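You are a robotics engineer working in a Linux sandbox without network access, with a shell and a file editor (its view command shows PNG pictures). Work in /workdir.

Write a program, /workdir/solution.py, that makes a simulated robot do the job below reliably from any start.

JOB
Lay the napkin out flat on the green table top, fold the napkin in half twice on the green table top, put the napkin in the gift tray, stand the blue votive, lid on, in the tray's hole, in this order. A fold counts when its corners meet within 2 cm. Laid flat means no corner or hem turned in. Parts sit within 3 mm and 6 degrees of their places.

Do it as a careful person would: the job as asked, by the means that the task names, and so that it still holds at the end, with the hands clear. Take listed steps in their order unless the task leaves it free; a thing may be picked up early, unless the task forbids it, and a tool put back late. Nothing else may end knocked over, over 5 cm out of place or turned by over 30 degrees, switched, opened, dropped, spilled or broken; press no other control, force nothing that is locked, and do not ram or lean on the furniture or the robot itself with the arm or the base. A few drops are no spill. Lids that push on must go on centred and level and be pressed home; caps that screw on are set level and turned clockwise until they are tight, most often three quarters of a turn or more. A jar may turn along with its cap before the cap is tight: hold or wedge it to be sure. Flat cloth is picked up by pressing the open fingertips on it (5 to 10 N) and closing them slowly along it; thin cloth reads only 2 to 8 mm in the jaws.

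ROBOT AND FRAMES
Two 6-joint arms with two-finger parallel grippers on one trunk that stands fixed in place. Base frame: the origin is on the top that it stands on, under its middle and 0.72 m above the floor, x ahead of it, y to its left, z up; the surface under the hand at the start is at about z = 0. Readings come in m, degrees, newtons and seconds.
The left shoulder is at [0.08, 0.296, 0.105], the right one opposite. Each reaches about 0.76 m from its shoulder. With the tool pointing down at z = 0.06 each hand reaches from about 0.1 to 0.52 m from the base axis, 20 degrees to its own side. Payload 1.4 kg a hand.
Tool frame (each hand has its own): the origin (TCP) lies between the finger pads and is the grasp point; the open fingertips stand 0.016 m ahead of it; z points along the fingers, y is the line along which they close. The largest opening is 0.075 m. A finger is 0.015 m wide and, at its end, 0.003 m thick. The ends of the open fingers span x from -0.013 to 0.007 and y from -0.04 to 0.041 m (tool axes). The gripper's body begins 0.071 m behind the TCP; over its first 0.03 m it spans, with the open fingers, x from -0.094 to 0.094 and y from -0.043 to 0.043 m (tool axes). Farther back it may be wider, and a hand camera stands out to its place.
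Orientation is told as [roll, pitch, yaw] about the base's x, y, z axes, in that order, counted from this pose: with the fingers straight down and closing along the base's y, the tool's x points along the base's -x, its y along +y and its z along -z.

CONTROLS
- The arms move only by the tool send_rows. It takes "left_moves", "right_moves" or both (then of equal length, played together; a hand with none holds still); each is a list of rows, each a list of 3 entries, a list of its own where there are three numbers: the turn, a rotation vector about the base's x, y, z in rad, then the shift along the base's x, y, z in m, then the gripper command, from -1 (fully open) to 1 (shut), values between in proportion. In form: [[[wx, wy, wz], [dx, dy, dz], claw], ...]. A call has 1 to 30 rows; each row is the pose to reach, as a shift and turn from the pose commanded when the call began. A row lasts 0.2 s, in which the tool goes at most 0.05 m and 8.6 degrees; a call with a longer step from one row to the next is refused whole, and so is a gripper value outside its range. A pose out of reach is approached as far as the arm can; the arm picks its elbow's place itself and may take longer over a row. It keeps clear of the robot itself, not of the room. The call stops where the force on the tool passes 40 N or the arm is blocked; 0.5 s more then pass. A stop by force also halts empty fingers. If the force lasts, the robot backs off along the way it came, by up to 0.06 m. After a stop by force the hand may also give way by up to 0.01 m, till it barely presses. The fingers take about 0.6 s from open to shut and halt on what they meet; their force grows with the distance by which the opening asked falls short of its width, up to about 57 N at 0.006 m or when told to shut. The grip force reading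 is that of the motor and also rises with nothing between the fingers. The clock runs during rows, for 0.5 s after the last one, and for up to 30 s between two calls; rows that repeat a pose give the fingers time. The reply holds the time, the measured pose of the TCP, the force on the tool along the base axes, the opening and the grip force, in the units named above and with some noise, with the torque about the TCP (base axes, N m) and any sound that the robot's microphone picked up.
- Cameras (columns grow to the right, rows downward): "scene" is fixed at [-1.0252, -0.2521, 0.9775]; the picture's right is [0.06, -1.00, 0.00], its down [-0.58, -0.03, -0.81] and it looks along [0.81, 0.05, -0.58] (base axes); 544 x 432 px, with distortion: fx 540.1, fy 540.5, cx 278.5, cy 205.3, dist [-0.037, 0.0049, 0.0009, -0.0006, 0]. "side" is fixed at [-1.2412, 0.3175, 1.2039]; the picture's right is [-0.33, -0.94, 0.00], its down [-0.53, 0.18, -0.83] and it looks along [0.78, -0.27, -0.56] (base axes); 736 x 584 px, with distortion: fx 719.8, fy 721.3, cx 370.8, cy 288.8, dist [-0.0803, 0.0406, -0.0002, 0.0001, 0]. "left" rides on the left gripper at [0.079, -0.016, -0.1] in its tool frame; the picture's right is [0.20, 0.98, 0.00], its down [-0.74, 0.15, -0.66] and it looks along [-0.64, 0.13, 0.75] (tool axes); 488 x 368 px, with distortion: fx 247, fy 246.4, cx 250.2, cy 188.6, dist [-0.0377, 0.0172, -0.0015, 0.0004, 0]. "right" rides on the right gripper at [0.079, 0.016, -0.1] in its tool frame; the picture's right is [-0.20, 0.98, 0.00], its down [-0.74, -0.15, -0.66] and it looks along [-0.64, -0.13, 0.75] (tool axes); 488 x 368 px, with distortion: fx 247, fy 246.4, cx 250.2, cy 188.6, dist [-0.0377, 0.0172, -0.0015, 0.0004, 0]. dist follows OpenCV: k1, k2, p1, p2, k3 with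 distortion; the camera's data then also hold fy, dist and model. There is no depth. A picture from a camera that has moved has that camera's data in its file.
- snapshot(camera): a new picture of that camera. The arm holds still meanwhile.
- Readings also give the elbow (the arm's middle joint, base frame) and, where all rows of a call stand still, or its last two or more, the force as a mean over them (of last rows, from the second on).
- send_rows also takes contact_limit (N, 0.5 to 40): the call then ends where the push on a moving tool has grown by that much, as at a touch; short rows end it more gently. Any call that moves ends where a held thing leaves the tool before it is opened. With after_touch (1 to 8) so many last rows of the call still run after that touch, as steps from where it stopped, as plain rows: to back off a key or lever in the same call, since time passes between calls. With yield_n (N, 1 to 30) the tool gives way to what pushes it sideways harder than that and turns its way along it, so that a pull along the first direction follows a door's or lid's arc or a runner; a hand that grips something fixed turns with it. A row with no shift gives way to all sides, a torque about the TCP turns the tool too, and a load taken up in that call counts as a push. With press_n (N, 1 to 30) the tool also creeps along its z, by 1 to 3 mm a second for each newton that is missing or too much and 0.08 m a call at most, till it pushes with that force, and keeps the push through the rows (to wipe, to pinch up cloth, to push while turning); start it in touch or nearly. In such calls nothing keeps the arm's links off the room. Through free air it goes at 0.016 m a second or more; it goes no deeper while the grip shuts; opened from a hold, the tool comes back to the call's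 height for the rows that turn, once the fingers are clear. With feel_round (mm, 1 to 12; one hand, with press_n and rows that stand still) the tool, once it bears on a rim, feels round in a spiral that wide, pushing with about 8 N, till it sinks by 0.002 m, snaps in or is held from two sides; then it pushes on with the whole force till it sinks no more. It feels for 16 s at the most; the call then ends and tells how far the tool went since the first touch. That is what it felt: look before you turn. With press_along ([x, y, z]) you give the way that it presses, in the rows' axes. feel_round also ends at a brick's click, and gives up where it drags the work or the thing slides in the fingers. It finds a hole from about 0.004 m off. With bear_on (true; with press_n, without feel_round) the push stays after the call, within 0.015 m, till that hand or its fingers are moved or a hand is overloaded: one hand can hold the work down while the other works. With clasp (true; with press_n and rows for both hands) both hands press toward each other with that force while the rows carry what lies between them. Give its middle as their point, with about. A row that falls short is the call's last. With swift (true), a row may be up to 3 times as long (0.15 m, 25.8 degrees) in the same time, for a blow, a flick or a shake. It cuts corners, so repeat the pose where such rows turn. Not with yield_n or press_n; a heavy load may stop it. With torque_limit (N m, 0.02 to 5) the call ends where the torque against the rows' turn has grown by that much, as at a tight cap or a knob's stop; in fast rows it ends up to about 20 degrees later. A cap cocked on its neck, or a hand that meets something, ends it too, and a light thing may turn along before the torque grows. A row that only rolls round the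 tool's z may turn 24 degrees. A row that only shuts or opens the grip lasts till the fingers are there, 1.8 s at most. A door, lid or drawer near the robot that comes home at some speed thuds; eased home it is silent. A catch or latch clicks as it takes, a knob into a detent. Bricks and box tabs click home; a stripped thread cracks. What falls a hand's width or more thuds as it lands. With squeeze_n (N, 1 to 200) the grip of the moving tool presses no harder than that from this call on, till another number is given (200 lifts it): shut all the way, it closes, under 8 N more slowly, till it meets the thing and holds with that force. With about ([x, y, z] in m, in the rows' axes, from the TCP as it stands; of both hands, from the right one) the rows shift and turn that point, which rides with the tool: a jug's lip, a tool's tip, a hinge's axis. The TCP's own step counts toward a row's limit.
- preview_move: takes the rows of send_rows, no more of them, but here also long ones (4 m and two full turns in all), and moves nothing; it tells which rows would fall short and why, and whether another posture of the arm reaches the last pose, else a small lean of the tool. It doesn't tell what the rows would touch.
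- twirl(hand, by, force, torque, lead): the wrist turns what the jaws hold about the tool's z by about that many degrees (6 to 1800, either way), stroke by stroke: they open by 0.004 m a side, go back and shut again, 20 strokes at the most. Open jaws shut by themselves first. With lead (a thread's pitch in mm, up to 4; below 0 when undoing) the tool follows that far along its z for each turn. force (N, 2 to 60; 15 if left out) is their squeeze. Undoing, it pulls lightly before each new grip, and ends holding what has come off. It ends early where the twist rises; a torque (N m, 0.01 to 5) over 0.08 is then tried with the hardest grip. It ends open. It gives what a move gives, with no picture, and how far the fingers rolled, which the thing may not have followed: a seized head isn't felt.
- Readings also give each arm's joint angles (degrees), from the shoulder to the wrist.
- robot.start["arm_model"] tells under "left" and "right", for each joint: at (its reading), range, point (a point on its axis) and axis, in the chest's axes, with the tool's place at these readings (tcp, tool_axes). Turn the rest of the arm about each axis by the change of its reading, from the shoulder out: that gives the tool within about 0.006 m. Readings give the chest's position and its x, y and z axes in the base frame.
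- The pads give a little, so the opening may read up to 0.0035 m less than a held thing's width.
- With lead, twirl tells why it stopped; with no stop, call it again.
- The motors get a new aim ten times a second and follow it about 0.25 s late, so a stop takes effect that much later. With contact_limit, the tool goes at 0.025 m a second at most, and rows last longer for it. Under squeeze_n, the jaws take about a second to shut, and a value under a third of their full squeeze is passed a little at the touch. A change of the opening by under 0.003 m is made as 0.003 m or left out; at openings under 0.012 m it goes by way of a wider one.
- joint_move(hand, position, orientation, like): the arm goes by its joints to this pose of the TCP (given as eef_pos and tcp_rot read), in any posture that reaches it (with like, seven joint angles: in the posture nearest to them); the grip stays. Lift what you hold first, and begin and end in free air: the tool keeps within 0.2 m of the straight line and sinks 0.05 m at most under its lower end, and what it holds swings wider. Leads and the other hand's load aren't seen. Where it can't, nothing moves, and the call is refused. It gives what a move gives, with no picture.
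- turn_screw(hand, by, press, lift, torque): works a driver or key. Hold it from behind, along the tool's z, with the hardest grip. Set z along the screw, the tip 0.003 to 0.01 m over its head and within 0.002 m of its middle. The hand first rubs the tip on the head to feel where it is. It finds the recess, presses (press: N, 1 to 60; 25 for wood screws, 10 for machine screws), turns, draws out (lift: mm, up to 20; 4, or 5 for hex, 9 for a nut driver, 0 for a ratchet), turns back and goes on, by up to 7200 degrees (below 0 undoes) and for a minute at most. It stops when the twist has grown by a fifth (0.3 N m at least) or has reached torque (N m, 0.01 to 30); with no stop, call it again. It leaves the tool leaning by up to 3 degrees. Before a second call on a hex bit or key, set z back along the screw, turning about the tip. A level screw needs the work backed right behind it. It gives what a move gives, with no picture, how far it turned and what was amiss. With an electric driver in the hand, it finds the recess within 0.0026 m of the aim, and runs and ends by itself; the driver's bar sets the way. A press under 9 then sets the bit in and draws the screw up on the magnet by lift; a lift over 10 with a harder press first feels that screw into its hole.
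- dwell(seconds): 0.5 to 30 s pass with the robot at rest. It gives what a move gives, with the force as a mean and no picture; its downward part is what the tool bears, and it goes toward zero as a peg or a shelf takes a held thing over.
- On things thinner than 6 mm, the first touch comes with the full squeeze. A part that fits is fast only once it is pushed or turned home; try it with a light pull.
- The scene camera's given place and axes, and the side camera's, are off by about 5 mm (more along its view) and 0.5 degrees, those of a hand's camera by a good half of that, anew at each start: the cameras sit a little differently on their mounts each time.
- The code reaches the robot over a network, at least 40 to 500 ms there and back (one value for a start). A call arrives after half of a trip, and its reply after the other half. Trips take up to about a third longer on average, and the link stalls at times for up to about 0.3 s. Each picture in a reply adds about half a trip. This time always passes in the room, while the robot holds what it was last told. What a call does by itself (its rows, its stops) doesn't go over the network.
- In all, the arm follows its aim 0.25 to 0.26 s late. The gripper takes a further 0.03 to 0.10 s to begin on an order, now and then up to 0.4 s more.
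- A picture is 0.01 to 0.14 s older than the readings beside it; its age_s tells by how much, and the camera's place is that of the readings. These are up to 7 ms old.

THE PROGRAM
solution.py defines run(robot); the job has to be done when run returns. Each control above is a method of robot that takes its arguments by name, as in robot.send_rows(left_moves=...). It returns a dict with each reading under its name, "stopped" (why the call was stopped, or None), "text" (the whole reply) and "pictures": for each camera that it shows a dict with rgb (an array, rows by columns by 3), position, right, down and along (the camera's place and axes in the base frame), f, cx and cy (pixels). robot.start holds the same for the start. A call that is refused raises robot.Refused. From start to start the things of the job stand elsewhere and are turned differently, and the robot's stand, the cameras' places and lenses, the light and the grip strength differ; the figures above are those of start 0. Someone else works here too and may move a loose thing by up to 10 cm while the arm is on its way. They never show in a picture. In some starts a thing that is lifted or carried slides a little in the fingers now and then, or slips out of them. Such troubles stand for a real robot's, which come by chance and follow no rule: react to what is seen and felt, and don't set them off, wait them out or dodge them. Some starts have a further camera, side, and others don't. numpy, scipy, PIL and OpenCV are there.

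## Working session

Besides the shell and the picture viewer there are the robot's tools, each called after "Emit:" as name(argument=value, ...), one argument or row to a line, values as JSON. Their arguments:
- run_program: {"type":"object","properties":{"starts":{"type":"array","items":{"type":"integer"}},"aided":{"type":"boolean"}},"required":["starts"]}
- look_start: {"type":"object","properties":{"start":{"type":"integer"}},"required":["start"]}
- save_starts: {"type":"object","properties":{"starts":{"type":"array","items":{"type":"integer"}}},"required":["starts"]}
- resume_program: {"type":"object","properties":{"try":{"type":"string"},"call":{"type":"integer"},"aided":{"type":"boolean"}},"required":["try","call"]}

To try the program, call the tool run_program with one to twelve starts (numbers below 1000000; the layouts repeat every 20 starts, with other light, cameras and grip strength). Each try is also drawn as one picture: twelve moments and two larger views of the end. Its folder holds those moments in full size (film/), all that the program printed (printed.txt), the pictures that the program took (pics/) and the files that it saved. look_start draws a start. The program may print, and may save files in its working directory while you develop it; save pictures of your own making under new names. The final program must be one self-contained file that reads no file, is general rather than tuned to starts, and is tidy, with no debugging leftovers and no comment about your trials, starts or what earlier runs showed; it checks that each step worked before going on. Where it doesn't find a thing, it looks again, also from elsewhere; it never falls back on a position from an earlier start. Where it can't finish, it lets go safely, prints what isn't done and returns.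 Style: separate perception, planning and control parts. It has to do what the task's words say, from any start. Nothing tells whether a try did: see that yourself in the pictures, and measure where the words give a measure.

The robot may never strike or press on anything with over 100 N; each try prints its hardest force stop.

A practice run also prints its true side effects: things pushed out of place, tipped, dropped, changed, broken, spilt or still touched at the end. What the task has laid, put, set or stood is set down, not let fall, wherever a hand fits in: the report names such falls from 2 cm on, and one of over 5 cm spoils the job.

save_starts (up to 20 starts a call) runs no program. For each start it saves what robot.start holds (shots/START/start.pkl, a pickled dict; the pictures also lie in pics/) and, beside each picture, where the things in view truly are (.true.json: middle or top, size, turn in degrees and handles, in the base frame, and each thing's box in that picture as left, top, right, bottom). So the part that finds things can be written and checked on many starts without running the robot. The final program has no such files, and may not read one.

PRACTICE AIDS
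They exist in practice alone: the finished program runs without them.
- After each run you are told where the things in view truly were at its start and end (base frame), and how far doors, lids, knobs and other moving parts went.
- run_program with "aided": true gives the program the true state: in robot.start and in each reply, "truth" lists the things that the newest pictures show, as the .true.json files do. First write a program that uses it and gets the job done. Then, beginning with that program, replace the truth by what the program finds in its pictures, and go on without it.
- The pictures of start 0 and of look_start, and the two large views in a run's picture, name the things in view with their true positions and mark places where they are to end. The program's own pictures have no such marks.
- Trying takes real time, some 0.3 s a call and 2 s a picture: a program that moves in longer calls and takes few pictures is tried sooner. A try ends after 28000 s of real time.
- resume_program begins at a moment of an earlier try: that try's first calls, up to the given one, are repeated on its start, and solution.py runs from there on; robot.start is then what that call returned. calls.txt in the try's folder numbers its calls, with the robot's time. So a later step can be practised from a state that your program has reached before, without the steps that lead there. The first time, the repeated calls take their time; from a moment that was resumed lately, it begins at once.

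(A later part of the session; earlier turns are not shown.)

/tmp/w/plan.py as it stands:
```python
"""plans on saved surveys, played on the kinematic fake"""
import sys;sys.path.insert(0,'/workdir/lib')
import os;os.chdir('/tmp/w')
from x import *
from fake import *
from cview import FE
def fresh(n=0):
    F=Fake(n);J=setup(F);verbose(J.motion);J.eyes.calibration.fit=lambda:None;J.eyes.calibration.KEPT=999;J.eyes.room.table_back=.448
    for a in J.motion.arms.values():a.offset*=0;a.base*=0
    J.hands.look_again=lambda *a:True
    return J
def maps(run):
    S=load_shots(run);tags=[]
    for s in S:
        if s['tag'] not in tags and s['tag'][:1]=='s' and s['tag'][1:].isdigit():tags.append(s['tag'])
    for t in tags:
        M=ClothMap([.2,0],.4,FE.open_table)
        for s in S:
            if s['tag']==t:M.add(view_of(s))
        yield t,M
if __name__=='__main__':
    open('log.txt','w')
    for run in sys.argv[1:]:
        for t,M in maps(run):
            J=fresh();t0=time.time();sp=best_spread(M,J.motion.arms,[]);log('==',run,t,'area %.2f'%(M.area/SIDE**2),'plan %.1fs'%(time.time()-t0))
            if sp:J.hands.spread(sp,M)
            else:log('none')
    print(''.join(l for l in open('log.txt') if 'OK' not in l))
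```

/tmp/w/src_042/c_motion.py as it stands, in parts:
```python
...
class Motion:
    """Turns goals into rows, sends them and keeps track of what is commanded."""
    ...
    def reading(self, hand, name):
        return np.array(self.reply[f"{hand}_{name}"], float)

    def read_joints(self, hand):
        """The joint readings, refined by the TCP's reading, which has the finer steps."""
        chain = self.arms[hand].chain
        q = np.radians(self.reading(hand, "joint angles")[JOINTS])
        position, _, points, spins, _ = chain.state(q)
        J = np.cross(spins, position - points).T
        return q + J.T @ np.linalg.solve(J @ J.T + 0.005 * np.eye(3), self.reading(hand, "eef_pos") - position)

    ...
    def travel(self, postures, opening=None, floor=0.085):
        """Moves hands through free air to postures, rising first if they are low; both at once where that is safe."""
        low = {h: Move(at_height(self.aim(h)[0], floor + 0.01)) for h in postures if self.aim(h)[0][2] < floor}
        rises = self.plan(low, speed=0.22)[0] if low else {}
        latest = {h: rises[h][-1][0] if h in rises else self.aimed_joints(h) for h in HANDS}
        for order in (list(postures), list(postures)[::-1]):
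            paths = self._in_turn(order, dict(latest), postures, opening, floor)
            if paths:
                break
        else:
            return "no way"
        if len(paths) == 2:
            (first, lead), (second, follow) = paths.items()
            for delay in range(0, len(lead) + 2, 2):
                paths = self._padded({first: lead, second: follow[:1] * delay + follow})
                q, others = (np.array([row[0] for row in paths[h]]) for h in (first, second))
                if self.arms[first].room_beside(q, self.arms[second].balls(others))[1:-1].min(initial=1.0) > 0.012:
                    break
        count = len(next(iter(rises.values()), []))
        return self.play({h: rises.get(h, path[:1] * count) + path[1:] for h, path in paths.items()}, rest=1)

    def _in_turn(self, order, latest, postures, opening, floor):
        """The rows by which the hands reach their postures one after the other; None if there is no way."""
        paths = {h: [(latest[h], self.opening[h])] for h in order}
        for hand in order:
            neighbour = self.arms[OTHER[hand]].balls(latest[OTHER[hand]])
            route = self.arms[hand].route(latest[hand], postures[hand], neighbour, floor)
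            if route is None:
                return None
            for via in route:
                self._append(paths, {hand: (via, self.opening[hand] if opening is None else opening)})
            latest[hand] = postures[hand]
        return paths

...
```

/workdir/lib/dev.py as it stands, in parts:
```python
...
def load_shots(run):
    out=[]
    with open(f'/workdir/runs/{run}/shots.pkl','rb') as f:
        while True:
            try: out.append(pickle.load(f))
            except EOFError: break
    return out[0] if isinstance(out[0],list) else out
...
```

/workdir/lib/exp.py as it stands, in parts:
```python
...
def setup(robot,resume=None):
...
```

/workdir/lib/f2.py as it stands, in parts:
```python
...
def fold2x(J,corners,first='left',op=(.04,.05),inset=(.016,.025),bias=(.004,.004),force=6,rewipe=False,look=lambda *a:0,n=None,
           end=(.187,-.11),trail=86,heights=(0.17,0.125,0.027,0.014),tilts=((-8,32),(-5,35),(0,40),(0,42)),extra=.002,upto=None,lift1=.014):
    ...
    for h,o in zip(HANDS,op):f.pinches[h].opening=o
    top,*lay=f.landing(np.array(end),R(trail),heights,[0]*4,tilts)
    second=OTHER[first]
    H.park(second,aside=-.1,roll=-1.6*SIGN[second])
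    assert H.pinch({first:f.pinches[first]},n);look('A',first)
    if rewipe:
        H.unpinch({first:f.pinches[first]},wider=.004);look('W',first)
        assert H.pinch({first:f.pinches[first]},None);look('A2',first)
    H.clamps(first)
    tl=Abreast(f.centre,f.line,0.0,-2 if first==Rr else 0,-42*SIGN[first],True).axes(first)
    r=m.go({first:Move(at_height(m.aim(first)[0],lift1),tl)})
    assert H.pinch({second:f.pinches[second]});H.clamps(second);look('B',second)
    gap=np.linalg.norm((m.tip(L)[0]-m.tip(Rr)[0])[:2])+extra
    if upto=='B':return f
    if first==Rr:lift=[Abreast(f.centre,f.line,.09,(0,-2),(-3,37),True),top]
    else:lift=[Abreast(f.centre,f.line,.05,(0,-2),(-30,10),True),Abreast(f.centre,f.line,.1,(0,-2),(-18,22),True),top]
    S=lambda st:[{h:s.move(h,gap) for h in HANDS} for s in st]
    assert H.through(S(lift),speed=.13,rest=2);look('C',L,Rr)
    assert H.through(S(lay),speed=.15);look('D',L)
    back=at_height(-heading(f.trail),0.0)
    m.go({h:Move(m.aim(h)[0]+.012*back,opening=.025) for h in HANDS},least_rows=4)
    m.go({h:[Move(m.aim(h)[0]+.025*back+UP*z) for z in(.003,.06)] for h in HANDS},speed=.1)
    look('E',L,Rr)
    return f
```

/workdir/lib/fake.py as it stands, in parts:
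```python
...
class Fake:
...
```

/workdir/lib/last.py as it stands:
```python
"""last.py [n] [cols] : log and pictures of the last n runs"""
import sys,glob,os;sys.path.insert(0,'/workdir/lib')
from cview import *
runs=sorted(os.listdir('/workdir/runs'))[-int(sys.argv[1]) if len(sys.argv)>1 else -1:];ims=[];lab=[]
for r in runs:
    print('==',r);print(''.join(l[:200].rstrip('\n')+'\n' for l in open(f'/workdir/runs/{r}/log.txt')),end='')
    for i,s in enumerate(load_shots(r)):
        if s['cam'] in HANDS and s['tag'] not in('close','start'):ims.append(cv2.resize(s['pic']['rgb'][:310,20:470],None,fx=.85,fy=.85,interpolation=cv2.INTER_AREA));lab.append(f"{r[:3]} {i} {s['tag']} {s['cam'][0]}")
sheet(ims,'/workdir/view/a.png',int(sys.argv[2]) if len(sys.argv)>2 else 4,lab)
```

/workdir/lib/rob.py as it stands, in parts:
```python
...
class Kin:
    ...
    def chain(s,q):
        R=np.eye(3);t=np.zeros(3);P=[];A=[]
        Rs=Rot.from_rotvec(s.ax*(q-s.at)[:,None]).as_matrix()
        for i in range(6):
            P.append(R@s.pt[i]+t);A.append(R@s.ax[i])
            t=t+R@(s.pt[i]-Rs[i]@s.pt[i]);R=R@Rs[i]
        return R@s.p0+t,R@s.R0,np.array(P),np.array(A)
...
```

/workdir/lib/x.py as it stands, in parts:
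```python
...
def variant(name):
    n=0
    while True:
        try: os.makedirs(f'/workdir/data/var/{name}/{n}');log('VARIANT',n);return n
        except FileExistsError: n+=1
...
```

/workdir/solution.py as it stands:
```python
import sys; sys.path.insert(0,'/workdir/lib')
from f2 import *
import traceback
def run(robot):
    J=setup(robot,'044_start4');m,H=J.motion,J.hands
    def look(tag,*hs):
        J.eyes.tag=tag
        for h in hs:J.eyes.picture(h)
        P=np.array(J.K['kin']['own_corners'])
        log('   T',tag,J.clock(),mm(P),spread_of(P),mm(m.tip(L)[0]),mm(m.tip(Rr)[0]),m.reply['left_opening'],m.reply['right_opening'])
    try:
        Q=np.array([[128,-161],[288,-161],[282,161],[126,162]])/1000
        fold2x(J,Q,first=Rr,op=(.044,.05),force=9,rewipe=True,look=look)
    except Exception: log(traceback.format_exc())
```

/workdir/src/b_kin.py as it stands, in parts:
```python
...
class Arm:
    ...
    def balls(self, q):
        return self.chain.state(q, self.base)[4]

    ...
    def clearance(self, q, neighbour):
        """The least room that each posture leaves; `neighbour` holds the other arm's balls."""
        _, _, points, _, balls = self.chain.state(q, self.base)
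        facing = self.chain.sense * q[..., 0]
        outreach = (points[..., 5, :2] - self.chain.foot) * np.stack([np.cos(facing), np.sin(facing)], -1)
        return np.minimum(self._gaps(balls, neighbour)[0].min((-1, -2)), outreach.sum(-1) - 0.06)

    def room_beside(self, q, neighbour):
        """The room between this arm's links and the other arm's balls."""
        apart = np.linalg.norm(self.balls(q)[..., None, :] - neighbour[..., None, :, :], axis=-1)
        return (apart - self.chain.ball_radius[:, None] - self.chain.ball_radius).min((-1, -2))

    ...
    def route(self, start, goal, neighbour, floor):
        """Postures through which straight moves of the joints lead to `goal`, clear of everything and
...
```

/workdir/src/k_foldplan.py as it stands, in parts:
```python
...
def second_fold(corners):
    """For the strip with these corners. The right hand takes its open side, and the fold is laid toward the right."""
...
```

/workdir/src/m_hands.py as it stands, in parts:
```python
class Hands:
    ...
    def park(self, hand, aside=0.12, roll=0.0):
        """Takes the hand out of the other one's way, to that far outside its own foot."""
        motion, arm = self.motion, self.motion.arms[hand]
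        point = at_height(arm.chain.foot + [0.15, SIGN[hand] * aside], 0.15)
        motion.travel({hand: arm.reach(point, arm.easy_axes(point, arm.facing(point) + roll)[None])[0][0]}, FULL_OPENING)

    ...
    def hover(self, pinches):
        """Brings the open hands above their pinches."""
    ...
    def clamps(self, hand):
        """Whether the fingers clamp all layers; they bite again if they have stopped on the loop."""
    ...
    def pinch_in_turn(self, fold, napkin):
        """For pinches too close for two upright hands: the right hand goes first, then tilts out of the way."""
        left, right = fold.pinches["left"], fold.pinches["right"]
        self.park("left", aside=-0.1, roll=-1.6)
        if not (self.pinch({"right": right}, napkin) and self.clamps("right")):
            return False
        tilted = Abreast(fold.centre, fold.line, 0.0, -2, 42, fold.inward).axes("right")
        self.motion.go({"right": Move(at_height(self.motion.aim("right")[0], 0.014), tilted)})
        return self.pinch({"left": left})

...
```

```bash
cd /workdir && tail -5 runs/045_start4/calls.txt | cut -c1-250; sed -n 138,148p runs/044_start4/calls.txt | cut -c1-200; cat src/b_kin.py | sed -n 1,245p
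```

```text
139 333.1 s snapshot
140 335.7 s send_rows
141 336.2 s snapshot
142 342.4 s send_rows
143 346.8 s send_rows
138 332.3 s snapshot
139 333.1 s snapshot
140 335.7 s send_rows
141 336.2 s snapshot
142 342.7 s send_rows
143 348.9 s send_rows
144 349.4 s snapshot
145 351.8 s send_rows
146 355.6 s send_rows
147 356.1 s snapshot
148 358.6 s send_rows
class Chain:
    """Kinematics of one arm, and the balls that stand for its links. Joint angles may be stacks."""

    # centre (tool frame) and radius: fingers, their rails, the gripper's body and the camera
    HAND_BALLS = np.array([
        [0.002, 0.024, -0.022, 0.022], [0.002, -0.024, -0.022, 0.022],
        [-0.020, 0.050, -0.055, 0.025], [-0.020, -0.050, -0.055, 0.025],
        [-0.075, 0.045, -0.068, 0.020], [-0.075, -0.045, -0.068, 0.020],
        [-0.044, 0.000, -0.095, 0.048], [0.083, 0.0, -0.106, 0.028], [0.035, 0.0, -0.112, 0.018]])

    def __init__(self, model, chest):
        self.rest = np.radians(np.array(model["at"])[JOINTS])
        limits = np.radians(np.array(model["range"])[JOINTS])
        self.low, self.high = limits[:, 0], limits[:, 1]
        self.points = np.array(model["point"])[JOINTS] + chest
        axes = np.array(model["axis"])[JOINTS]
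        self.axes = axes / np.linalg.norm(axes, axis=1, keepdims=True)
        self.skew = np.array([np.cross(np.eye(3), a) for a in self.axes])
        self.skew2 = self.skew @ self.skew
        self.tcp = np.array(model["tcp"]) + chest
        u, _, vt = np.linalg.svd(np.array(model["tool_axes"]).T)
        self.tool = u @ vt
        self.foot = self.points[0][:2]
        self.sense = np.sign(self.axes[0, 2])        # the two arms count their turns in opposite ways
        shoulder, elbow, wrist, motor, roll = self.points[1:]
        outward = unit(self.axes[4] * (self.axes[4] @ (motor - roll)))
        balls = [(shoulder + (elbow - shoulder) * s, 0.04, 1) for s in (0.2, 0.45, 0.7)]
        balls += [(elbow, 0.055, 1)] + [(elbow + (wrist - elbow) * s, 0.045, 2) for s in (0.35, 0.7)]
        balls += [(wrist, 0.042, 2), (motor + 0.02 * outward, 0.046, 3), (roll, 0.04, 4)]
        balls += [(self.tcp + self.tool @ b[:3], b[3], 5) for b in self.HAND_BALLS]
        self.ball_centre, self.ball_radius, self.ball_link = (np.array(column) for column in zip(*balls))
        self.ball_finger = np.isin(np.arange(len(balls)), len(balls) - len(self.HAND_BALLS) + np.arange(2))

    def frames(self, q):
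        """The turn and shift of each link from where it is at the model's readings."""
        change = (q - self.rest)[..., None, None]
        spins = np.eye(3) + np.sin(change) * self.skew + (1 - np.cos(change)) * self.skew2
        slides = self.points[:, :, None] - spins @ self.points[:, :, None]
        turns, shifts = spins.copy(), slides.copy()
        for i in range(1, 6):
            shifts[..., i, :, :] = shifts[..., i - 1, :, :] + turns[..., i - 1, :, :] @ slides[..., i, :, :]
            turns[..., i, :, :] = turns[..., i - 1, :, :] @ spins[..., i, :, :]
        return turns, shifts[..., 0]

    def pose(self, q):
        turns, shifts = self.frames(q)
        return turns[..., 5, :, :] @ self.tcp + shifts[..., 5, :], turns[..., 5, :, :] @ self.tool

    def state(self, q, base=0.0):
        """TCP, tool axes, a point and the direction of each joint's axis, and the balls' centres."""
        turns, shifts = self.frames(q)
        shifts = shifts + base
        points = (turns @ self.points[:, :, None])[..., 0] + shifts
        axes = (turns @ self.axes[:, :, None])[..., 0]
        balls = (turns[..., self.ball_link, :, :] @ self.ball_centre[:, :, None])[..., 0] + shifts[..., self.ball_link, :]
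        hand = turns[..., 5, :, :]
        return hand @ self.tcp + shifts[..., 5, :], hand @ self.tool, points, axes, balls


class Room:
    """What the links must keep off: the table, the wall with its sill, the mast and the arms' feet."""

    SILL_DEPTH, WALL_GAP = 0.058, 0.012
    MAST_FOOT_RADIUS = 0.05

    def __init__(self, table_back, feet):
        self.table_back = table_back
        posts = [([0.0, 0.0, 0.03], [-0.17, 0.0, 0.56], 0.03), (np.zeros(3), UP * 0.008, self.MAST_FOOT_RADIUS)]
        posts += [(at_height(f, 0.0), at_height(f, 0.11), 0.06) for f in feet]
        self.roots, self.tops, self.radii = (np.array(column, float) for column in zip(*posts))
        self.margins = np.r_[0.003, 0.008, [0.022] * len(posts)]

    def gaps(self, centres):
        """Room left between each centre and each obstacle, and the direction that leads away from it."""
        span, offset = self.tops - self.roots, centres[..., None, :] - self.roots
        offset = offset - span * np.clip(np.sum(offset * span, -1) / np.sum(span * span, -1), 0, 1)[..., None]
        length = np.linalg.norm(offset, axis=-1)
        rise = np.clip((centres[..., 2] - 0.075) / 0.07, 0, 1)        # under the sill there is room up to the wall
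        depth = self.WALL_GAP + (self.SILL_DEPTH - self.WALL_GAP) * rise * rise * (3 - 2 * rise)
        slope = (self.SILL_DEPTH - self.WALL_GAP) * 6 * rise * (1 - rise) / 0.07
        planes = np.stack([centres[..., 2], self.table_back - depth - centres[..., 0]], -1)
        normals = np.stack([np.broadcast_to(UP, centres.shape), [-1.0, 0.0, 0.0] - slope[..., None] * UP], -2)
        return (np.concatenate([planes, length - self.radii], -1) - self.margins,
                np.concatenate([normals, offset / length[..., None]], -2))


class Arm:
    """One arm in true joint angles: the motors' readings plus the calibrated offsets."""

    LIMIT_MARGIN = np.radians(2.0)
    OWN_MARGIN, NEIGHBOUR_MARGIN = 0.022, 0.008

    def __init__(self, model, chest):
        self.chain = Chain(model, chest)
        self.offset, self.base = np.zeros(6), np.zeros(3)
        self.room = None

    def limits(self):
        """The joints' ranges, less the postures that are stretched out or folded back."""
        low = np.maximum(self.chain.low + self.LIMIT_MARGIN, np.radians([-180, -42, 32, -180, 15, -180]))
        high = np.minimum(self.chain.high - self.LIMIT_MARGIN, np.radians([180, 180, 165, 180, 165, 180]))
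        return low + self.offset, high + self.offset

    def read_pose(self, q):
        return self.chain.pose(q - self.offset)

    def tip(self, q):
        position, axes = self.chain.pose(q)
        return position + self.base + axes @ TIP, axes

    def balls(self, q):
        return self.chain.state(q, self.base)[4]

    def facing(self, xy):
        """The yaw at which the hand faces away from its own foot."""
        return bearing(np.asarray(xy[:2]) - self.chain.foot)

    def easy_axes(self, point, yaw):
        """Tool axes at that yaw, leant away from the foot as far as the wrist needs at that place."""
        outward, outreach = heading(self.facing(point)), np.linalg.norm(point[:2] - self.chain.foot)
        lean = outward * np.clip(2.6 * (point[2] - 0.14) + 2.4 * max(outreach - 0.36, 0.0), 0.0, 1.3)
        lean[0] = max(lean[0], min(5.0 * (point[0] - self.room.table_back + 0.21), 1.0))
        return tool_axes(yaw, lean)

    def guess(self, point):
        return np.r_[self.chain.sense * self.facing(point), np.radians([15.0, 95.0, 70.0, 90.0, 0.0])]

    def _gaps(self, balls, neighbour):
        """For the balls from the forearm on: room left to each obstacle, and the way out."""
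        chain = self.chain
        moving, upper = chain.ball_link >= 2, chain.ball_link == 1
        centres, radii = balls[..., moving, :], chain.ball_radius[moving, None]
        gaps, away = self.room.gaps(centres)
        gaps[..., chain.ball_finger[moving], 0] = 1.0        # the fingers may touch the table
        own_reach = np.where(chain.ball_link[moving, None] == 5, chain.ball_radius[upper] + self.OWN_MARGIN, -1.0)
        obstacles = [(balls[..., None, upper, :], own_reach)]
        if neighbour is not None:
            obstacles.append((neighbour[..., None, :, :], chain.ball_radius + self.NEIGHBOUR_MARGIN))
        for others, reach in obstacles:
            apart = centres[..., None, :] - others
            length = np.linalg.norm(apart, axis=-1)
            gaps = np.concatenate([gaps, length - reach], -1)
            away = np.concatenate([away, apart / length[..., None]], -2)
        return gaps - radii, away

    def clearance(self, q, neighbour):
        """The least room that each posture leaves; `neighbour` holds the other arm's balls."""
        _, _, points, _, balls = self.chain.state(q, self.base)
        facing = self.chain.sense * q[..., 0]
        outreach = (points[..., 5, :2] - self.chain.foot) * np.stack([np.cos(facing), np.sin(facing)], -1)
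        return np.minimum(self._gaps(balls, neighbour)[0].min((-1, -2)), outreach.sum(-1) - 0.06)

    def room_beside(self, q, neighbour):
        """The room between this arm's links and the other arm's balls."""
        apart = np.linalg.norm(self.balls(q)[..., None, :] - neighbour[..., None, :, :], axis=-1)
        return (apart - self.chain.ball_radius[:, None] - self.chain.ball_radius).min((-1, -2))

    def reach(self, point, axes):
        """Joint angles for a stack of tool axes with the fingertips at `point` (one, or a stack), and which of them do it."""
        low, high = self.limits()
        q = np.tile(self.guess(np.reshape(point, (-1, 3)).mean(0)), (len(axes), 1))
        q[:, 5] = wrap(q[0, 0] - self.chain.sense * np.arctan2(-axes[:, 0, 1], axes[:, 1, 1]))
        for _ in range(14):
            q = np.clip(q, low, high)
            position, tool, points, spins, _ = self.chain.state(q, self.base)
            tip = position + tool @ TIP
            error = np.c_[point - tip, 0.2 * turn_vector(axes @ np.swapaxes(tool, 1, 2))]
            slopes = np.concatenate([np.cross(spins, tip[:, None] - points), 0.2 * spins], -1)
            step = np.linalg.solve(slopes @ np.swapaxes(slopes, 1, 2) + 1e-5 * np.eye(6), slopes @ error[..., None])[..., 0]
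            q = q + step * np.minimum(1.0, 0.5 / (np.abs(step).max(1, keepdims=True) + 1e-12))
        return np.clip(q, low, high), np.linalg.norm(error, axis=1) < 0.001

    def follow(self, point, wanted, q, neighbour, stiff=1.0):
        """Joint angles near q that put the fingertips at `point`, with the tool as near to `wanted` as
        limits and obstacles allow. Returns them with the miss in metres."""
        chain, (low, high) = self.chain, self.limits()
        moving, weight = np.nonzero(chain.ball_link >= 2)[0], 0.006 * stiff

        def linearise(q):
            position, axes, points, spins, balls = chain.state(q, self.base)
            tip = position + axes @ TIP
            gaps, away = self._gaps(balls, neighbour)
            near = np.nonzero(gaps < 0.03)
            ball = moving[near[0]]
            pushes = np.sum(np.cross(spins, balls[ball, None] - points) * away[near][:, None], -1)
            pushes *= np.arange(6) <= chain.ball_link[ball, None]
            error = np.r_[point - tip, weight * turn_vector(wanted @ axes.T)]
            slopes = np.vstack([np.cross(spins, tip - points).T, weight * spins.T])
            gaps = np.r_[0.5 * gaps[near], 3 * (q - low), 3 * (high - q)]
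            pushes = np.vstack([0.5 * pushes, 3 * np.eye(6), -3 * np.eye(6)])
            return error @ error + np.sum(np.minimum(gaps, 0) ** 2), error, slopes, gaps, pushes

        damping, state = 2e-6, linearise(q)
        for _ in range(40):
            cost, error, slopes, gaps, pushes = state
            active = gaps < 0
            for _ in range(6):
                J = np.vstack([slopes, pushes[active]])
                step = np.linalg.solve(J.T @ J + damping * np.eye(6), J.T @ np.r_[error, -gaps[active]])
                before, active = active, gaps + pushes @ step < 0
                if np.array_equal(before, active):
                    break
            size = np.abs(step).max()
            step *= min(1.0, 0.15 / (size + 1e-12))
            trial = linearise(q + step)
            if trial[0] < cost:
                q, state, damping = q + step, trial, max(damping / 3, 2e-6)
            else:
                damping *= 8
            if size < 5e-4:
                break
        return q, float(np.linalg.norm(state[1][:3]) - 2 * min(state[3].min(), 0.0))

    def route(self, start, goal, neighbour, floor):
        """Postures through which straight moves of the joints lead to `goal`, clear of everything and
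        with the fingers above `floor`; None if none are found."""
        def room(q):
            tip, axes = self.tip(q)
            return np.minimum(self.clearance(q, neighbour), tip[..., 2] - 0.04 * np.abs(axes[..., 2, 1]) - floor)

        def clear(a, b, samples):
            share = np.linspace(0, 1, samples + 2)[1:-1, None, None]
            allowed = np.minimum(room(a), 0) * (1 - share[..., 0]) + np.minimum(room(b), 0) * share[..., 0] - 0.003
            return np.all(room(a + (b - a) * share) > allowed, axis=0)

        def length(a, b):
            return np.linalg.norm((b - a) * [1.3, 1.0, 1.0, 0.8, 0.8, 0.6], axis=-1)

        if clear(start[None], goal[None], 30)[0]:
            return [goal]
        random = np.random.default_rng(0)
        for spread in (0.25, 0.45, 0.8):
            vias = start + (goal - start) * random.uniform(0, 1, (400, 1)) + random.normal(0, spread, (400, 6))
            vias = np.clip(vias, *self.limits())
            vias = vias[room(vias) > 0.005]
            vias = vias[np.argsort(length(start, vias) + length(vias, goal))][:150]
            if not len(vias):
                continue
            first, last = vias[clear(start[None], vias, 12)], vias[clear(vias, goal[None], 12)]
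            pairs = sorted(((a, b) for a in first[:15] for b in last[:15]),
                           key=lambda p: length(start, p[0]) + length(*p) + length(p[1], goal))
            for a, b in pairs[:60]:
                if clear(np.array([start, a, b]), np.array([a, b, goal]), 30).all():
                    return [a, b, goal]
        return None
```

View /workdir/runs/045_start4/film.png

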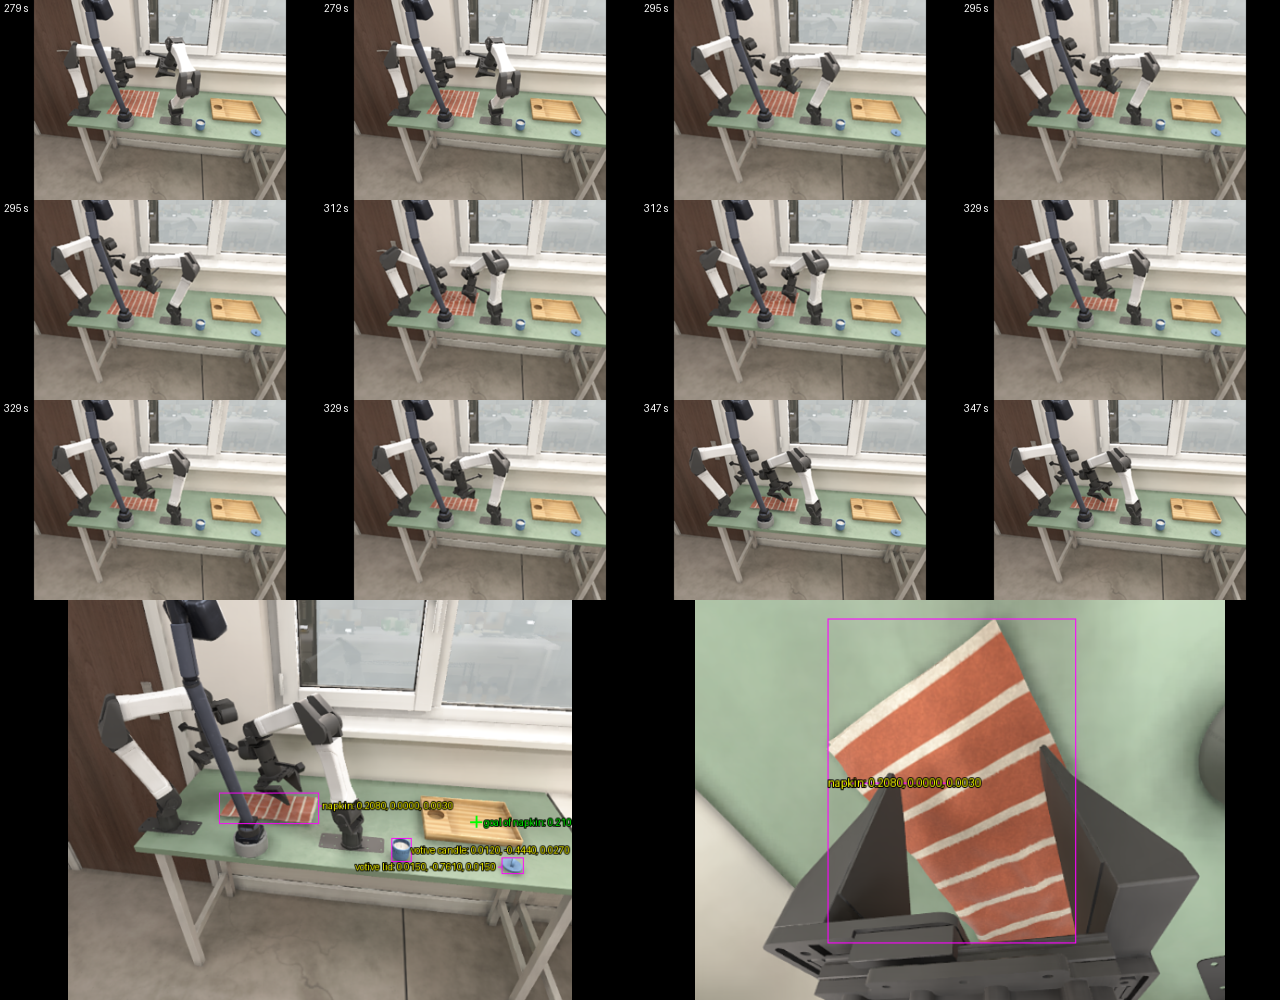

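```bash
cd /tmp/w && cat > rep.py <<'EOF'
import sys;sys.path.insert(0,'/tmp/w')
from plan import *
from f2 import *
open('log.txt','w')
S=load_shots('044_start4');st=[s for s in S if s['tag']=='s1'][-1]['state'];print(st['clock'])
F=Fake(0);F.r=dict(st);F.start=dict(st,pictures={},arm_model=MODEL)
m0=Motion(F,MODEL);F.q={h:m0.read_joints(h) for h in HANDS}
J=setup(F,'044_start4');m,H=J.motion,J.hands
H.park(L,aside=-.1,roll=-1.6)
old=m.play
def play(paths,**o):
    if Rr in paths:
        for i,(q,_) in enumerate(paths[Rr]):
            a=m.arms[Rr];B=m.balls(L);d=np.linalg.norm(a.balls(q)[:,None]-B[None],axis=-1)-a.chain.ball_radius[:,None]-a.chain.ball_radius
            print(i+1,mm(a.tip(q)[0]),np.degrees(q).round(),'room %.3f'%d.min(),np.unravel_index(d.argmin(),d.shape))
    return old(paths,**o)
m.play=play
Q=np.array([[128,-161],[288,-161],[282,161],[126,162]])/1000
f=second_fold(Q);f.pinches[Rr].opening=.05
H.hover({Rr:f.pinches[Rr]})
EOF
python rep.py; cd /workdir; grep -h "other arm" runs/*/log.txt | cut -c1-200 | wc -l; grep -l "other arm" runs/*/log.txt
```

```text
335.7
1 [140, -19, 123] [ 90.   8.  97.  79. 103. -83.] room 0.075 (np.int64(7), np.int64(14))
2 [148, -33, 115] [ 88.   8.  98.  80. 103. -77.] room 0.063 (np.int64(7), np.int64(15))
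3 [155, -47, 109] [ 85.   9.  99.  80. 102. -72.] room 0.053 (np.int64(7), np.int64(15))
4 [160, -61, 103] [ 83.  10. 100.  81. 101. -66.] room 0.045 (np.int64(7), np.int64(15))
5 [163, -75, 97] [ 81.  11. 101.  82. 100. -60.] room 0.040 (np.int64(7), np.int64(15))
6 [166, -89, 92] [ 79.  12. 101.  82.  99. -54.] room 0.034 (np.int64(7), np.int64(13))
7 [167, -102, 88] [ 76.  12. 102.  83.  99. -48.] room 0.027 (np.int64(7), np.int64(13))
8 [167, -115, 85] [ 74.  13. 103.  84.  98. -43.] room 0.024 (np.int64(7), np.int64(13))
9 [166, -127, 82] [ 72.  14. 104.  84.  97. -37.] room 0.024 (np.int64(7), np.int64(13))
10 [164, -138, 79] [ 69.  15. 105.  85.  96. -31.] room 0.029 (np.int64(7), np.int64(13))
11 [164, -138, 79] [ 69.  15. 105.  85.  96. -31.] room 0.029 (np.int64(7), np.int64(13))
12 [167, -130, 77] [ 68.  15. 103.  84.  96. -25.] room 0.022 (np.int64(7), np.int64(13))
13 [170, -122, 76] [ 67.  16. 102.  83.  96. -19.] room 0.016 (np.int64(7), np.int64(13))
14 [173, -113, 74] [ 66.  17. 100.  82.  96. -13.] room 0.012 (np.int64(7), np.int64(13))
15 [177, -104, 73] [65. 18. 99. 81. 95. -7.] room 0.009 (np.int64(7), np.int64(13))
16 [181, -94, 71] [63. 18. 97. 79. 95. -1.] room 0.009 (np.int64(7), np.int64(13))
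17 [187, -84, 70] [62. 19. 96. 78. 95.  5.] room 0.010 (np.int64(7), np.int64(13))
18 [193, -73, 68] [61. 20. 94. 77. 95. 11.] room 0.013 (np.int64(7), np.int64(13))
19 [199, -63, 67] [60. 20. 93. 76. 95. 17.] room 0.018 (np.int64(7), np.int64(13))
20 [207, -52, 67] [59. 21. 91. 75. 94. 23.] room 0.025 (np.int64(7), np.int64(13))
21 [216, -41, 67] [58. 22. 90. 74. 94. 30.] room 0.032 (np.int64(7), np.int64(13))
22 [225, -30, 67] [56. 22. 88. 73. 94. 36.] room 0.038 (np.int64(6), np.int64(7))
23 [236, -19, 67] [55. 23. 87. 72. 94. 42.] room 0.042 (np.int64(6), np.int64(7))
24 [248, -8, 68] [54. 24. 85. 71. 93. 48.] room 0.047 (np.int64(6), np.int64(7))
25 [260, 2, 70] [53. 24. 84. 70. 93. 54.] room 0.052 (np.int64(6), np.int64(7))
33
runs/007_start0/log.txt
runs/009_start0/log.txt
runs/013_start2/log.txt
runs/018_start4/log.txt
runs/045_start4/log.txt
```

```bash
cd /workdir && python - <<'EOF'
import re
p='src/b_kin.py';s=open(p).read()
s=s.replace('''    def route(self, start, goal, neighbour, floor):
        """Postures through which straight moves of the joints lead to `goal`, clear of everything and
        with the fingers above `floor`; None if none are found."""
        def room(q):
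            tip, axes = self.tip(q)
            return np.minimum(self.clearance(q, neighbour), tip[..., 2] - 0.04 * np.abs(axes[..., 2, 1]) - floor)

        def clear(a, b, samples):
            share = np.linspace(0, 1, samples + 2)[1:-1, None, None]
            allowed = np.minimum(room(a), 0) * (1 - share[..., 0]) + np.minimum(room(b), 0) * share[..., 0] - 0.003
            return np.all(room(a + (b - a) * share) > allowed, axis=0)
''','''    def route(self, start, goal, neighbour, floor, berth):
        """Postures through which straight moves of the joints lead to `goal`, clear of everything, with the
        fingers above `floor` and the other arm `berth` away; None if none are found."""
        def room(q):
            tip, axes = self.tip(q)
            return np.stack([self.clearance(q, None), self.room_beside(q, neighbour) - berth,
                             tip[..., 2] - 0.04 * np.abs(axes[..., 2, 1]) - floor], -1)

        def clear(a, b, samples):
            share = np.linspace(0, 1, samples + 2)[1:-1, None, None]
            allowed = np.minimum(room(a), 0) * (1 - share) + np.minimum(room(b), 0) * share - 0.003
            return np.all(room(a + (b - a) * share) > allowed, axis=(0, 2))
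''').replace("vias = vias[room(vias) > 0.005]","vias = vias[room(vias).min(1) > 0.005]")
open(p,'w').write(s)
p='src/c_motion.py';s=open(p).read()
s=s.replace('''        """Moves hands through free air to postures, rising first if they are low; both at once where that is safe."""
        low =''','''        """Moves hands through free air to postures, by a new way if they are held up. Returns why they did not get there."""
        for berths in ((0.035, 0.012), (0.05, 0.035, 0.012)):
            stopped = self._travel(postures, opening, floor, berths)
            if stopped != "fell short":
                break
        return stopped

    def _travel(self, postures, opening, floor, berths):
        """The hands rise first if they are low, and move at the same time where that is safe."""
        low =''').replace('''        for order in (list(postures), list(postures)[::-1]):
            paths = self._in_turn(order, dict(latest), postures, opening, floor)''','''        for berth, order in itertools.product(berths, itertools.permutations(postures)):
            paths = self._in_turn(order, dict(latest), postures, opening, floor, berth)''').replace('''                if self.arms[first].room_beside(q, self.arms[second].balls(others))[1:-1].min(initial=1.0) > 0.012:
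''','''                room = self.arms[first].room_beside(q, self.arms[second].balls(others))
                if room.min() > min(room[0], room[-1], berth) - 0.003:
''').replace("def _in_turn(self, order, latest, postures, opening, floor):","def _in_turn(self, order, latest, postures, opening, floor, berth):").replace("neighbour, floor)\n","neighbour, floor, berth)\n")
open(p,'w').write(s)
EOF
sed -i 's/self.park("left", aside=-0.1, roll=-1.6)/self.park("left", aside=-0.02, roll=-1.6)/' src/m_hands.py; sed -i 's/aside=-.1,roll/aside=-.02,roll/' lib/f2.py
grep -n "\.route(" src/*.py lib/*.py; cd /tmp/w; time python rep.py | awk '{print $(NF-2)}' | tr '\n' ' '; sed -i 's/aside=-.1/aside=-.02/' rep.py;  python rep.py | awk '{print $(NF-2)}' | tr '\n' ' '
```

```text
src/c_motion.py:173:            route = self.arms[hand].route(latest[hand], postures[hand], neighbour, floor, berth)awk: cmd. line:1: (FILENAME=- FNR=1) fatal: attempt to access field -1

real	0m0.583s
user	0m0.722s
sys	0m0.063s
awk: cmd. line:1: (FILENAME=- FNR=1) fatal: attempt to access field -1
```

Emit:
resume_program(
  try="044_start4",
  call=141,
  aided=true,
)

```text
start 4: the program ran to its end; ended at 415 s after 25 calls; force stops 0; side effects: none; picture: runs/046_start4/film.png
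truly, at the start (base frame, m): napkin middle [0.128, -0.039, 0.018], its own corners [[0.075, 0.053, 0.001], [0.171, 0.023, 0.004], [0.099, -0.104, 0.029], [0.119, 0.004, 0.044]], 22% lying open; green table top top [0.199, -0.32, 0.0], turned 90.0 degrees; gift tray top [0.21, -0.707, 0.005], turned 90.0 degrees; votive candle middle [0.012, -0.444, 0.027], turned 179.0 degrees; votive lid middle [0.015, -0.761, 0.015], turned 158.0 degrees; gift tray middle [0.21, -0.67, 0.014], turned -90.0 degrees; door lever middle [0.472, 0.561, 0.301], turned to -0.0 degrees (shut 0.0, open 40.0)
truly, at the end (base frame, m): napkin middle [0.193, -0.057, 0.004], its own corners [[0.258, 0.019, 0.002], [0.269, 0.014, 0.004], [0.273, 0.014, 0.001], [0.267, 0.016, 0.001]], 26% lying open; gift tray top [0.21, -0.707, 0.005], turned 90.0 degrees; votive candle middle [0.012, -0.444, 0.027], turned 179.0 degrees; votive lid middle [0.015, -0.761, 0.015], turned 158.0 degrees
truly, parts that move: door lever turns from 0 (shut) to 40 (open) degrees: -0 at the start, -0 to -0 on the way, -0 at the end
```

```bash
cd /workdir && python lib/last.py 1 4
```

```text
== 046_start4
   pinch r t364 #4 [260, 4] lean -4 yaw -0 tip [258, 4, 2] 0.0088 OK
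   T A t364 #5 [[294, -139, 3], [292, 137, 1], [296, 138, 1], [298, -132, 6]] 277 [226, 273, 152] [258, 4, 3] 0.075 0.0088
   T W t379 #7 [[290, -148, 3], [286, 152, 1], [289, 153, 1], [295, -141, 5]] 301 [226, 273, 152] [260, 7, 3] 0.075 0.0538
   pinch r t387 #10 [260, 4] lean -4 yaw -0 tip [262, 4, 3] 0.0026 OK
   T A2 t387 #11 [[298, -137, 4], [300, 130, 2], [305, 129, 1], [307, -117, 4]] 267 [226, 273, 152] [262, 4, 3] 0.075 0.0026
   pinch l t400 #15 [143, 4] lean 0 yaw 180 tip [146, 5, 4] 0.0022 OK
   T B t400 #16 [[283, -139, 4], [286, 135, 1], [292, 134, 1], [295, -121, 4]] 274 [146, 4, 4] [264, 3, 9] 0.0022 0.0024
   T C t404 #19 [[266, 40, 19], [276, 65, 32], [280, 62, 35], [274, 40, 30]] 27 [136, 61, 165] [260, 54, 166] 0.0022 0.0024
   T D t408 #21 [[261, 19, 3], [274, 19, 3], [278, 18, 1], [270, 17, 1]] 17 [125, -104, 14] [248, -115, 10] 0.0022 0.0026
   T E t413 #25 [[258, 19, 2], [269, 14, 4], [273, 14, 1], [267, 16, 1]] 16 [121, -142, 68] [247, -154, 69] 0.0252 0.0252
```

View /workdir/view/a.png

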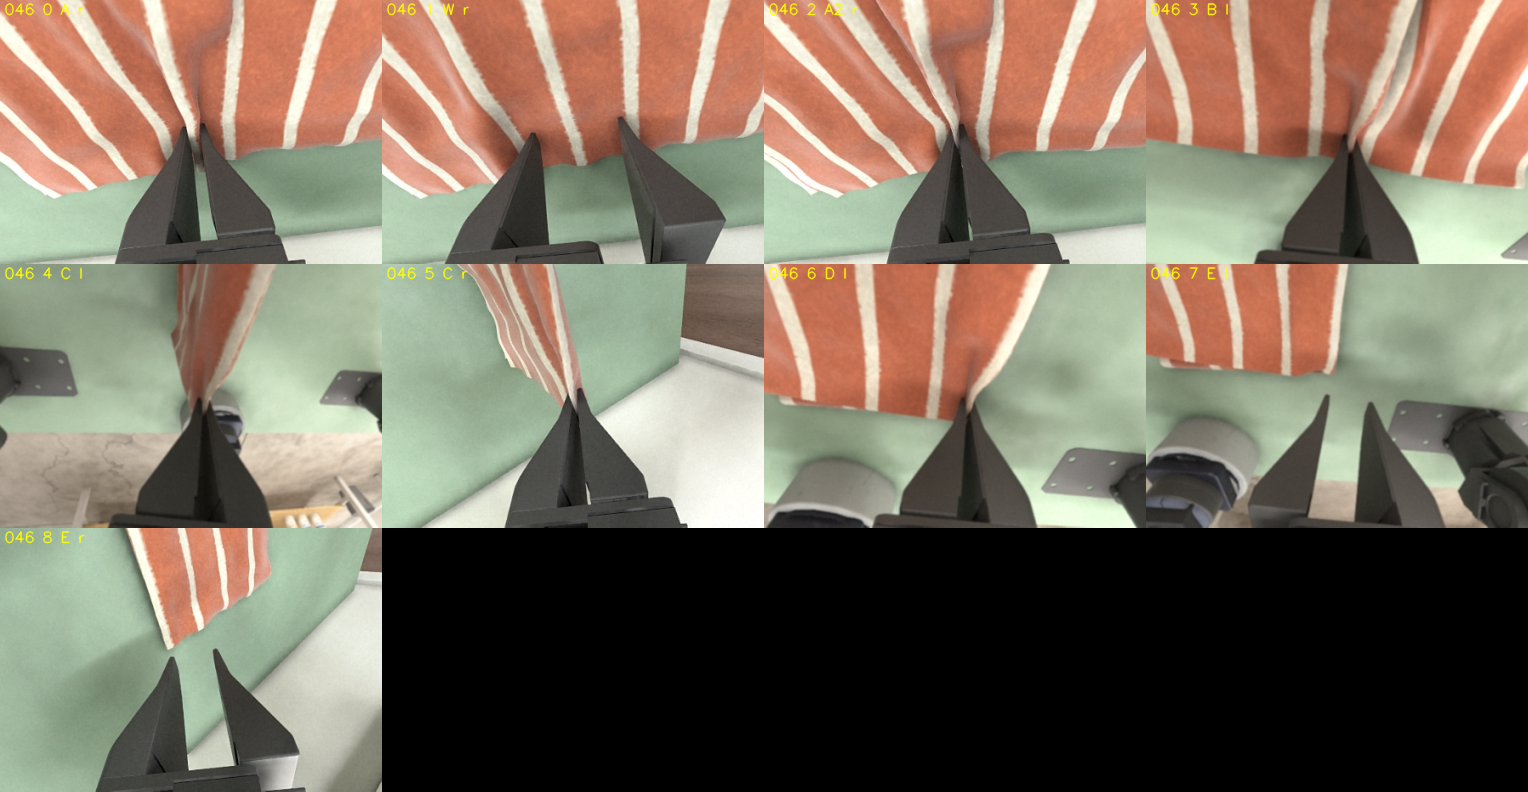

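```bash
cd /workdir && python - <<'EOF'
s=open('solution.py').read()
s=s.replace("        fold2x(J,Q,first=Rr,op=(.044,.05),force=9,rewipe=True,look=look)","""        v=variant('f2a')
        kw=[dict(op=(.044,.05),force=9),dict(op=(.04,.044),force=9,bias=(.003,.003)),dict(op=(.044,.05),force=7,inset=(.018,.021),bias=(.005,.005))][v]
        fold2x(J,Q,first=Rr,look=look,**kw)""")
open('solution.py','w').write(s)
s=open('lib/f2.py').read()
s=s.replace("    H.clamps(first)\n","    if m.reading(first,'opening')>H.TIGHT:H.clamps(first);look('A3',first)\n").replace("look('C',L,Rr)","look('C',L)").replace("look('E',L,Rr)","look('E',Rr)")
open('lib/f2.py','w').write(s)
EOF
```

```text
(no output)
```

Emit:
resume_program(
  try="044_start4",
  call=141,
  aided=true,
)

```text
start 4: the program ran to its end; ended at 395 s after 20 calls; force stops 0; side effects: none; picture: runs/047_start4/film.png
truly, at the start (base frame, m): napkin middle [0.128, -0.039, 0.018], its own corners [[0.075, 0.053, 0.001], [0.171, 0.023, 0.004], [0.099, -0.104, 0.029], [0.119, 0.004, 0.044]], 22% lying open; green table top top [0.199, -0.32, 0.0], turned 90.0 degrees; gift tray top [0.21, -0.707, 0.005], turned 90.0 degrees; votive candle middle [0.012, -0.444, 0.027], turned 179.0 degrees; votive lid middle [0.015, -0.761, 0.015], turned 158.0 degrees; gift tray middle [0.21, -0.67, 0.014], turned -90.0 degrees; door lever middle [0.472, 0.561, 0.301], turned to -0.0 degrees (shut 0.0, open 40.0)
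truly, at the end (base frame, m): napkin middle [0.178, -0.044, 0.008], its own corners [[0.215, 0.024, 0.001], [0.202, 0.068, 0.004], [0.277, 0.015, 0.001], [0.247, 0.026, 0.001]], 30% lying open; gift tray top [0.21, -0.707, 0.005], turned 90.0 degrees; votive candle middle [0.012, -0.444, 0.027], turned 179.0 degrees; votive lid middle [0.015, -0.761, 0.015], turned 158.0 degrees
truly, parts that move: door lever turns from 0 (shut) to 40 (open) degrees: -0 at the start, -0 to -0 on the way, -0 at the end
```

Emit:
resume_program(
  try="044_start4",
  call=141,
  aided=true,
)

```text
start 4: the program ran to its end; ended at 405 s after 20 calls; force stops 0; side effects: none; picture: runs/048_start4/film.png
truly, at the start (base frame, m): napkin middle [0.128, -0.039, 0.018], its own corners [[0.075, 0.053, 0.001], [0.171, 0.023, 0.004], [0.099, -0.104, 0.029], [0.119, 0.004, 0.044]], 22% lying open; green table top top [0.199, -0.32, 0.0], turned 90.0 degrees; gift tray top [0.21, -0.707, 0.005], turned 90.0 degrees; votive candle middle [0.012, -0.444, 0.027], turned 179.0 degrees; votive lid middle [0.015, -0.761, 0.015], turned 158.0 degrees; gift tray middle [0.21, -0.67, 0.014], turned -90.0 degrees; door lever middle [0.472, 0.561, 0.301], turned to -0.0 degrees (shut 0.0, open 40.0)
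truly, at the end (base frame, m): napkin middle [0.173, -0.059, 0.008], its own corners [[0.202, -0.003, 0.004], [0.193, 0.048, 0.003], [0.263, 0.01, 0.001], [0.245, 0.017, 0.001]], 28% lying open; gift tray top [0.21, -0.707, 0.005], turned 90.0 degrees; votive candle middle [0.012, -0.444, 0.027], turned 179.0 degrees; votive lid middle [0.015, -0.761, 0.015], turned 158.0 degrees
truly, parts that move: door lever turns from 0 (shut) to 40 (open) degrees: -0 at the start, -0 to -0 on the way, -0 at the end
```

Emit:
resume_program(
  try="044_start4",
  call=141,
  aided=true,
)

```text
start 4: the program ran to its end; ended at 395 s after 20 calls; force stops 0; side effects: none; picture: runs/049_start4/film.png
truly, at the start (base frame, m): napkin middle [0.128, -0.039, 0.018], its own corners [[0.075, 0.053, 0.001], [0.171, 0.023, 0.004], [0.099, -0.104, 0.029], [0.119, 0.004, 0.044]], 22% lying open; green table top top [0.199, -0.32, 0.0], turned 90.0 degrees; gift tray top [0.21, -0.707, 0.005], turned 90.0 degrees; votive candle middle [0.012, -0.444, 0.027], turned 179.0 degrees; votive lid middle [0.015, -0.761, 0.015], turned 158.0 degrees; gift tray middle [0.21, -0.67, 0.014], turned -90.0 degrees; door lever middle [0.472, 0.561, 0.301], turned to -0.0 degrees (shut 0.0, open 40.0)
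truly, at the end (base frame, m): napkin middle [0.173, -0.039, 0.008], its own corners [[0.228, 0.038, 0.002], [0.165, 0.082, 0.004], [0.271, 0.018, 0.001], [0.252, 0.006, 0.001]], 31% lying open; gift tray top [0.21, -0.707, 0.005], turned 90.0 degrees; votive candle middle [0.012, -0.444, 0.027], turned 179.0 degrees; votive lid middle [0.015, -0.761, 0.015], turned 158.0 degrees
truly, parts that move: door lever turns from 0 (shut) to 40 (open) degrees: -0 at the start, -0 to -0 on the way, -0 at the end
```

```bash
cd /workdir && python lib/last.py 3 5
```

```text
== 047_start4
VARIANT 0
   pinch r t355 #4 [260, 4] lean -4 yaw -0 tip [258, 5, 3] 0.0068 OK
   T A t355 #5 [[295, -138, 3], [293, 136, 1], [297, 138, 1], [299, -129, 5]] 276 [226, 273, 152] [258, 4, 3] 0.075 0.0068
   T A3 t370 #8 [[294, -139, 3], [293, 138, 1], [297, 139, 1], [299, -131, 5]] 278 [226, 273, 152] [257, 5, 4] 0.075 0.008
   pinch l t382 #12 [143, 4] lean 0 yaw 180 tip [147, 2, 4] 0.002 OK
   T B t382 #13 [[279, -144, 3], [277, 143, 2], [284, 142, 1], [286, -134, 5]] 287 [147, 2, 3] [261, 4, 9] 0.002 0.0078
   T C t386 #15 [[220, 19, 1], [230, 92, 1], [271, 48, 33], [256, 31, 20]] 74 [138, 65, 165] [259, 55, 166] 0.002 0.008
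   T D t389 #17 [[218, 21, 1], [209, 73, 1], [284, 20, 1], [249, 27, 1]] 92 [127, -105, 12] [247, -113, 10] 0.002 0.0078
   T E t394 #20 [[215, 24, 1], [202, 68, 4], [277, 15, 1], [247, 26, 1]] 92 [122, -142, 68] [245, -151, 69] 0.0252 0.0246
== 048_start4
VARIANT 1
   pinch r t363 #4 [260, 3] lean -4 yaw -0 tip [259, 4, 3] 0.0076 OK
   T A t363 #5 [[294, -140, 4], [293, 137, 1], [296, 138, 1], [298, -132, 5]] 278 [227, 273, 152] [259, 4, 3] 0.075 0.0076
   T A3 t379 #8 [[293, -142, 4], [292, 140, 2], [296, 140, 1], [299, -132, 4]] 282 [227, 273, 152] [258, 5, 4] 0.075 0.0086
   pinch l t391 #12 [143, 3] lean 0 yaw 180 tip [147, 1, 4] 0.0022 OK
   T B t391 #13 [[286, -144, 4], [280, 141, 2], [287, 138, 1], [294, -132, 4]] 285 [148, 1, 4] [261, 3, 8] 0.0022 0.0084
   T C t395 #15 [[217, 41, 1], [222, 102, 1], [272, 55, 30], [263, 30, 16]] 83 [139, 65, 165] [257, 54, 165] 0.0022 0.0084
   T D t399 #17 [[215, 11, 3], [209, 63, 3], [276, 19, 1], [258, 28, 1]] 80 [127, -104, 12] [245, -113, 9] 0.0022 0.0084
   T E t404 #20 [[202, -3, 4], [193, 48, 3], [263, 10, 1], [245, 17, 1]] 80 [122, -142, 68] [244, -152, 68] 0.0244 0.0254
== 049_start4
VARIANT 2
   pinch r t355 #4 [264, 5] lean -4 yaw -0 tip [263, 6, 3] 0.0066 OK
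   T A t355 #5 [[296, -138, 4], [294, 137, 2], [297, 138, 1], [301, -129, 5]] 276 [227, 273, 152] [263, 6, 3] 0.075 0.0066
   T A3 t370 #8 [[296, -139, 3], [294, 138, 2], [297, 139, 1], [301, -130, 5]] 278 [227, 273, 152] [263, 6, 4] 0.075 0.008
   pinch l t382 #12 [145, 5] lean 0 yaw 180 tip [148, 4, 4] 0.0022 OK
   T B t382 #13 [[278, -143, 3], [277, 141, 2], [284, 141, 1], [284, -134, 5]] 284 [148, 3, 4] [266, 5, 9] 0.0022 0.0078
   T C t386 #15 [[233, 34, 1], [183, 98, 1], [266, 51, 32], [258, 29, 17]] 102 [137, 65, 166] [261, 54, 167] 0.0022 0.0078
   T D t390 #17 [[228, 38, 2], [166, 83, 5], [271, 19, 1], [252, 6, 1]] 123 [126, -106, 13] [248, -113, 11] 0.0022 0.0078
   T E t394 #20 [[228, 38, 2], [165, 82, 4], [271, 18, 1], [252, 6, 1]] 124 [122, -142, 70] [246, -152, 70] 0.0252 0.0246
```

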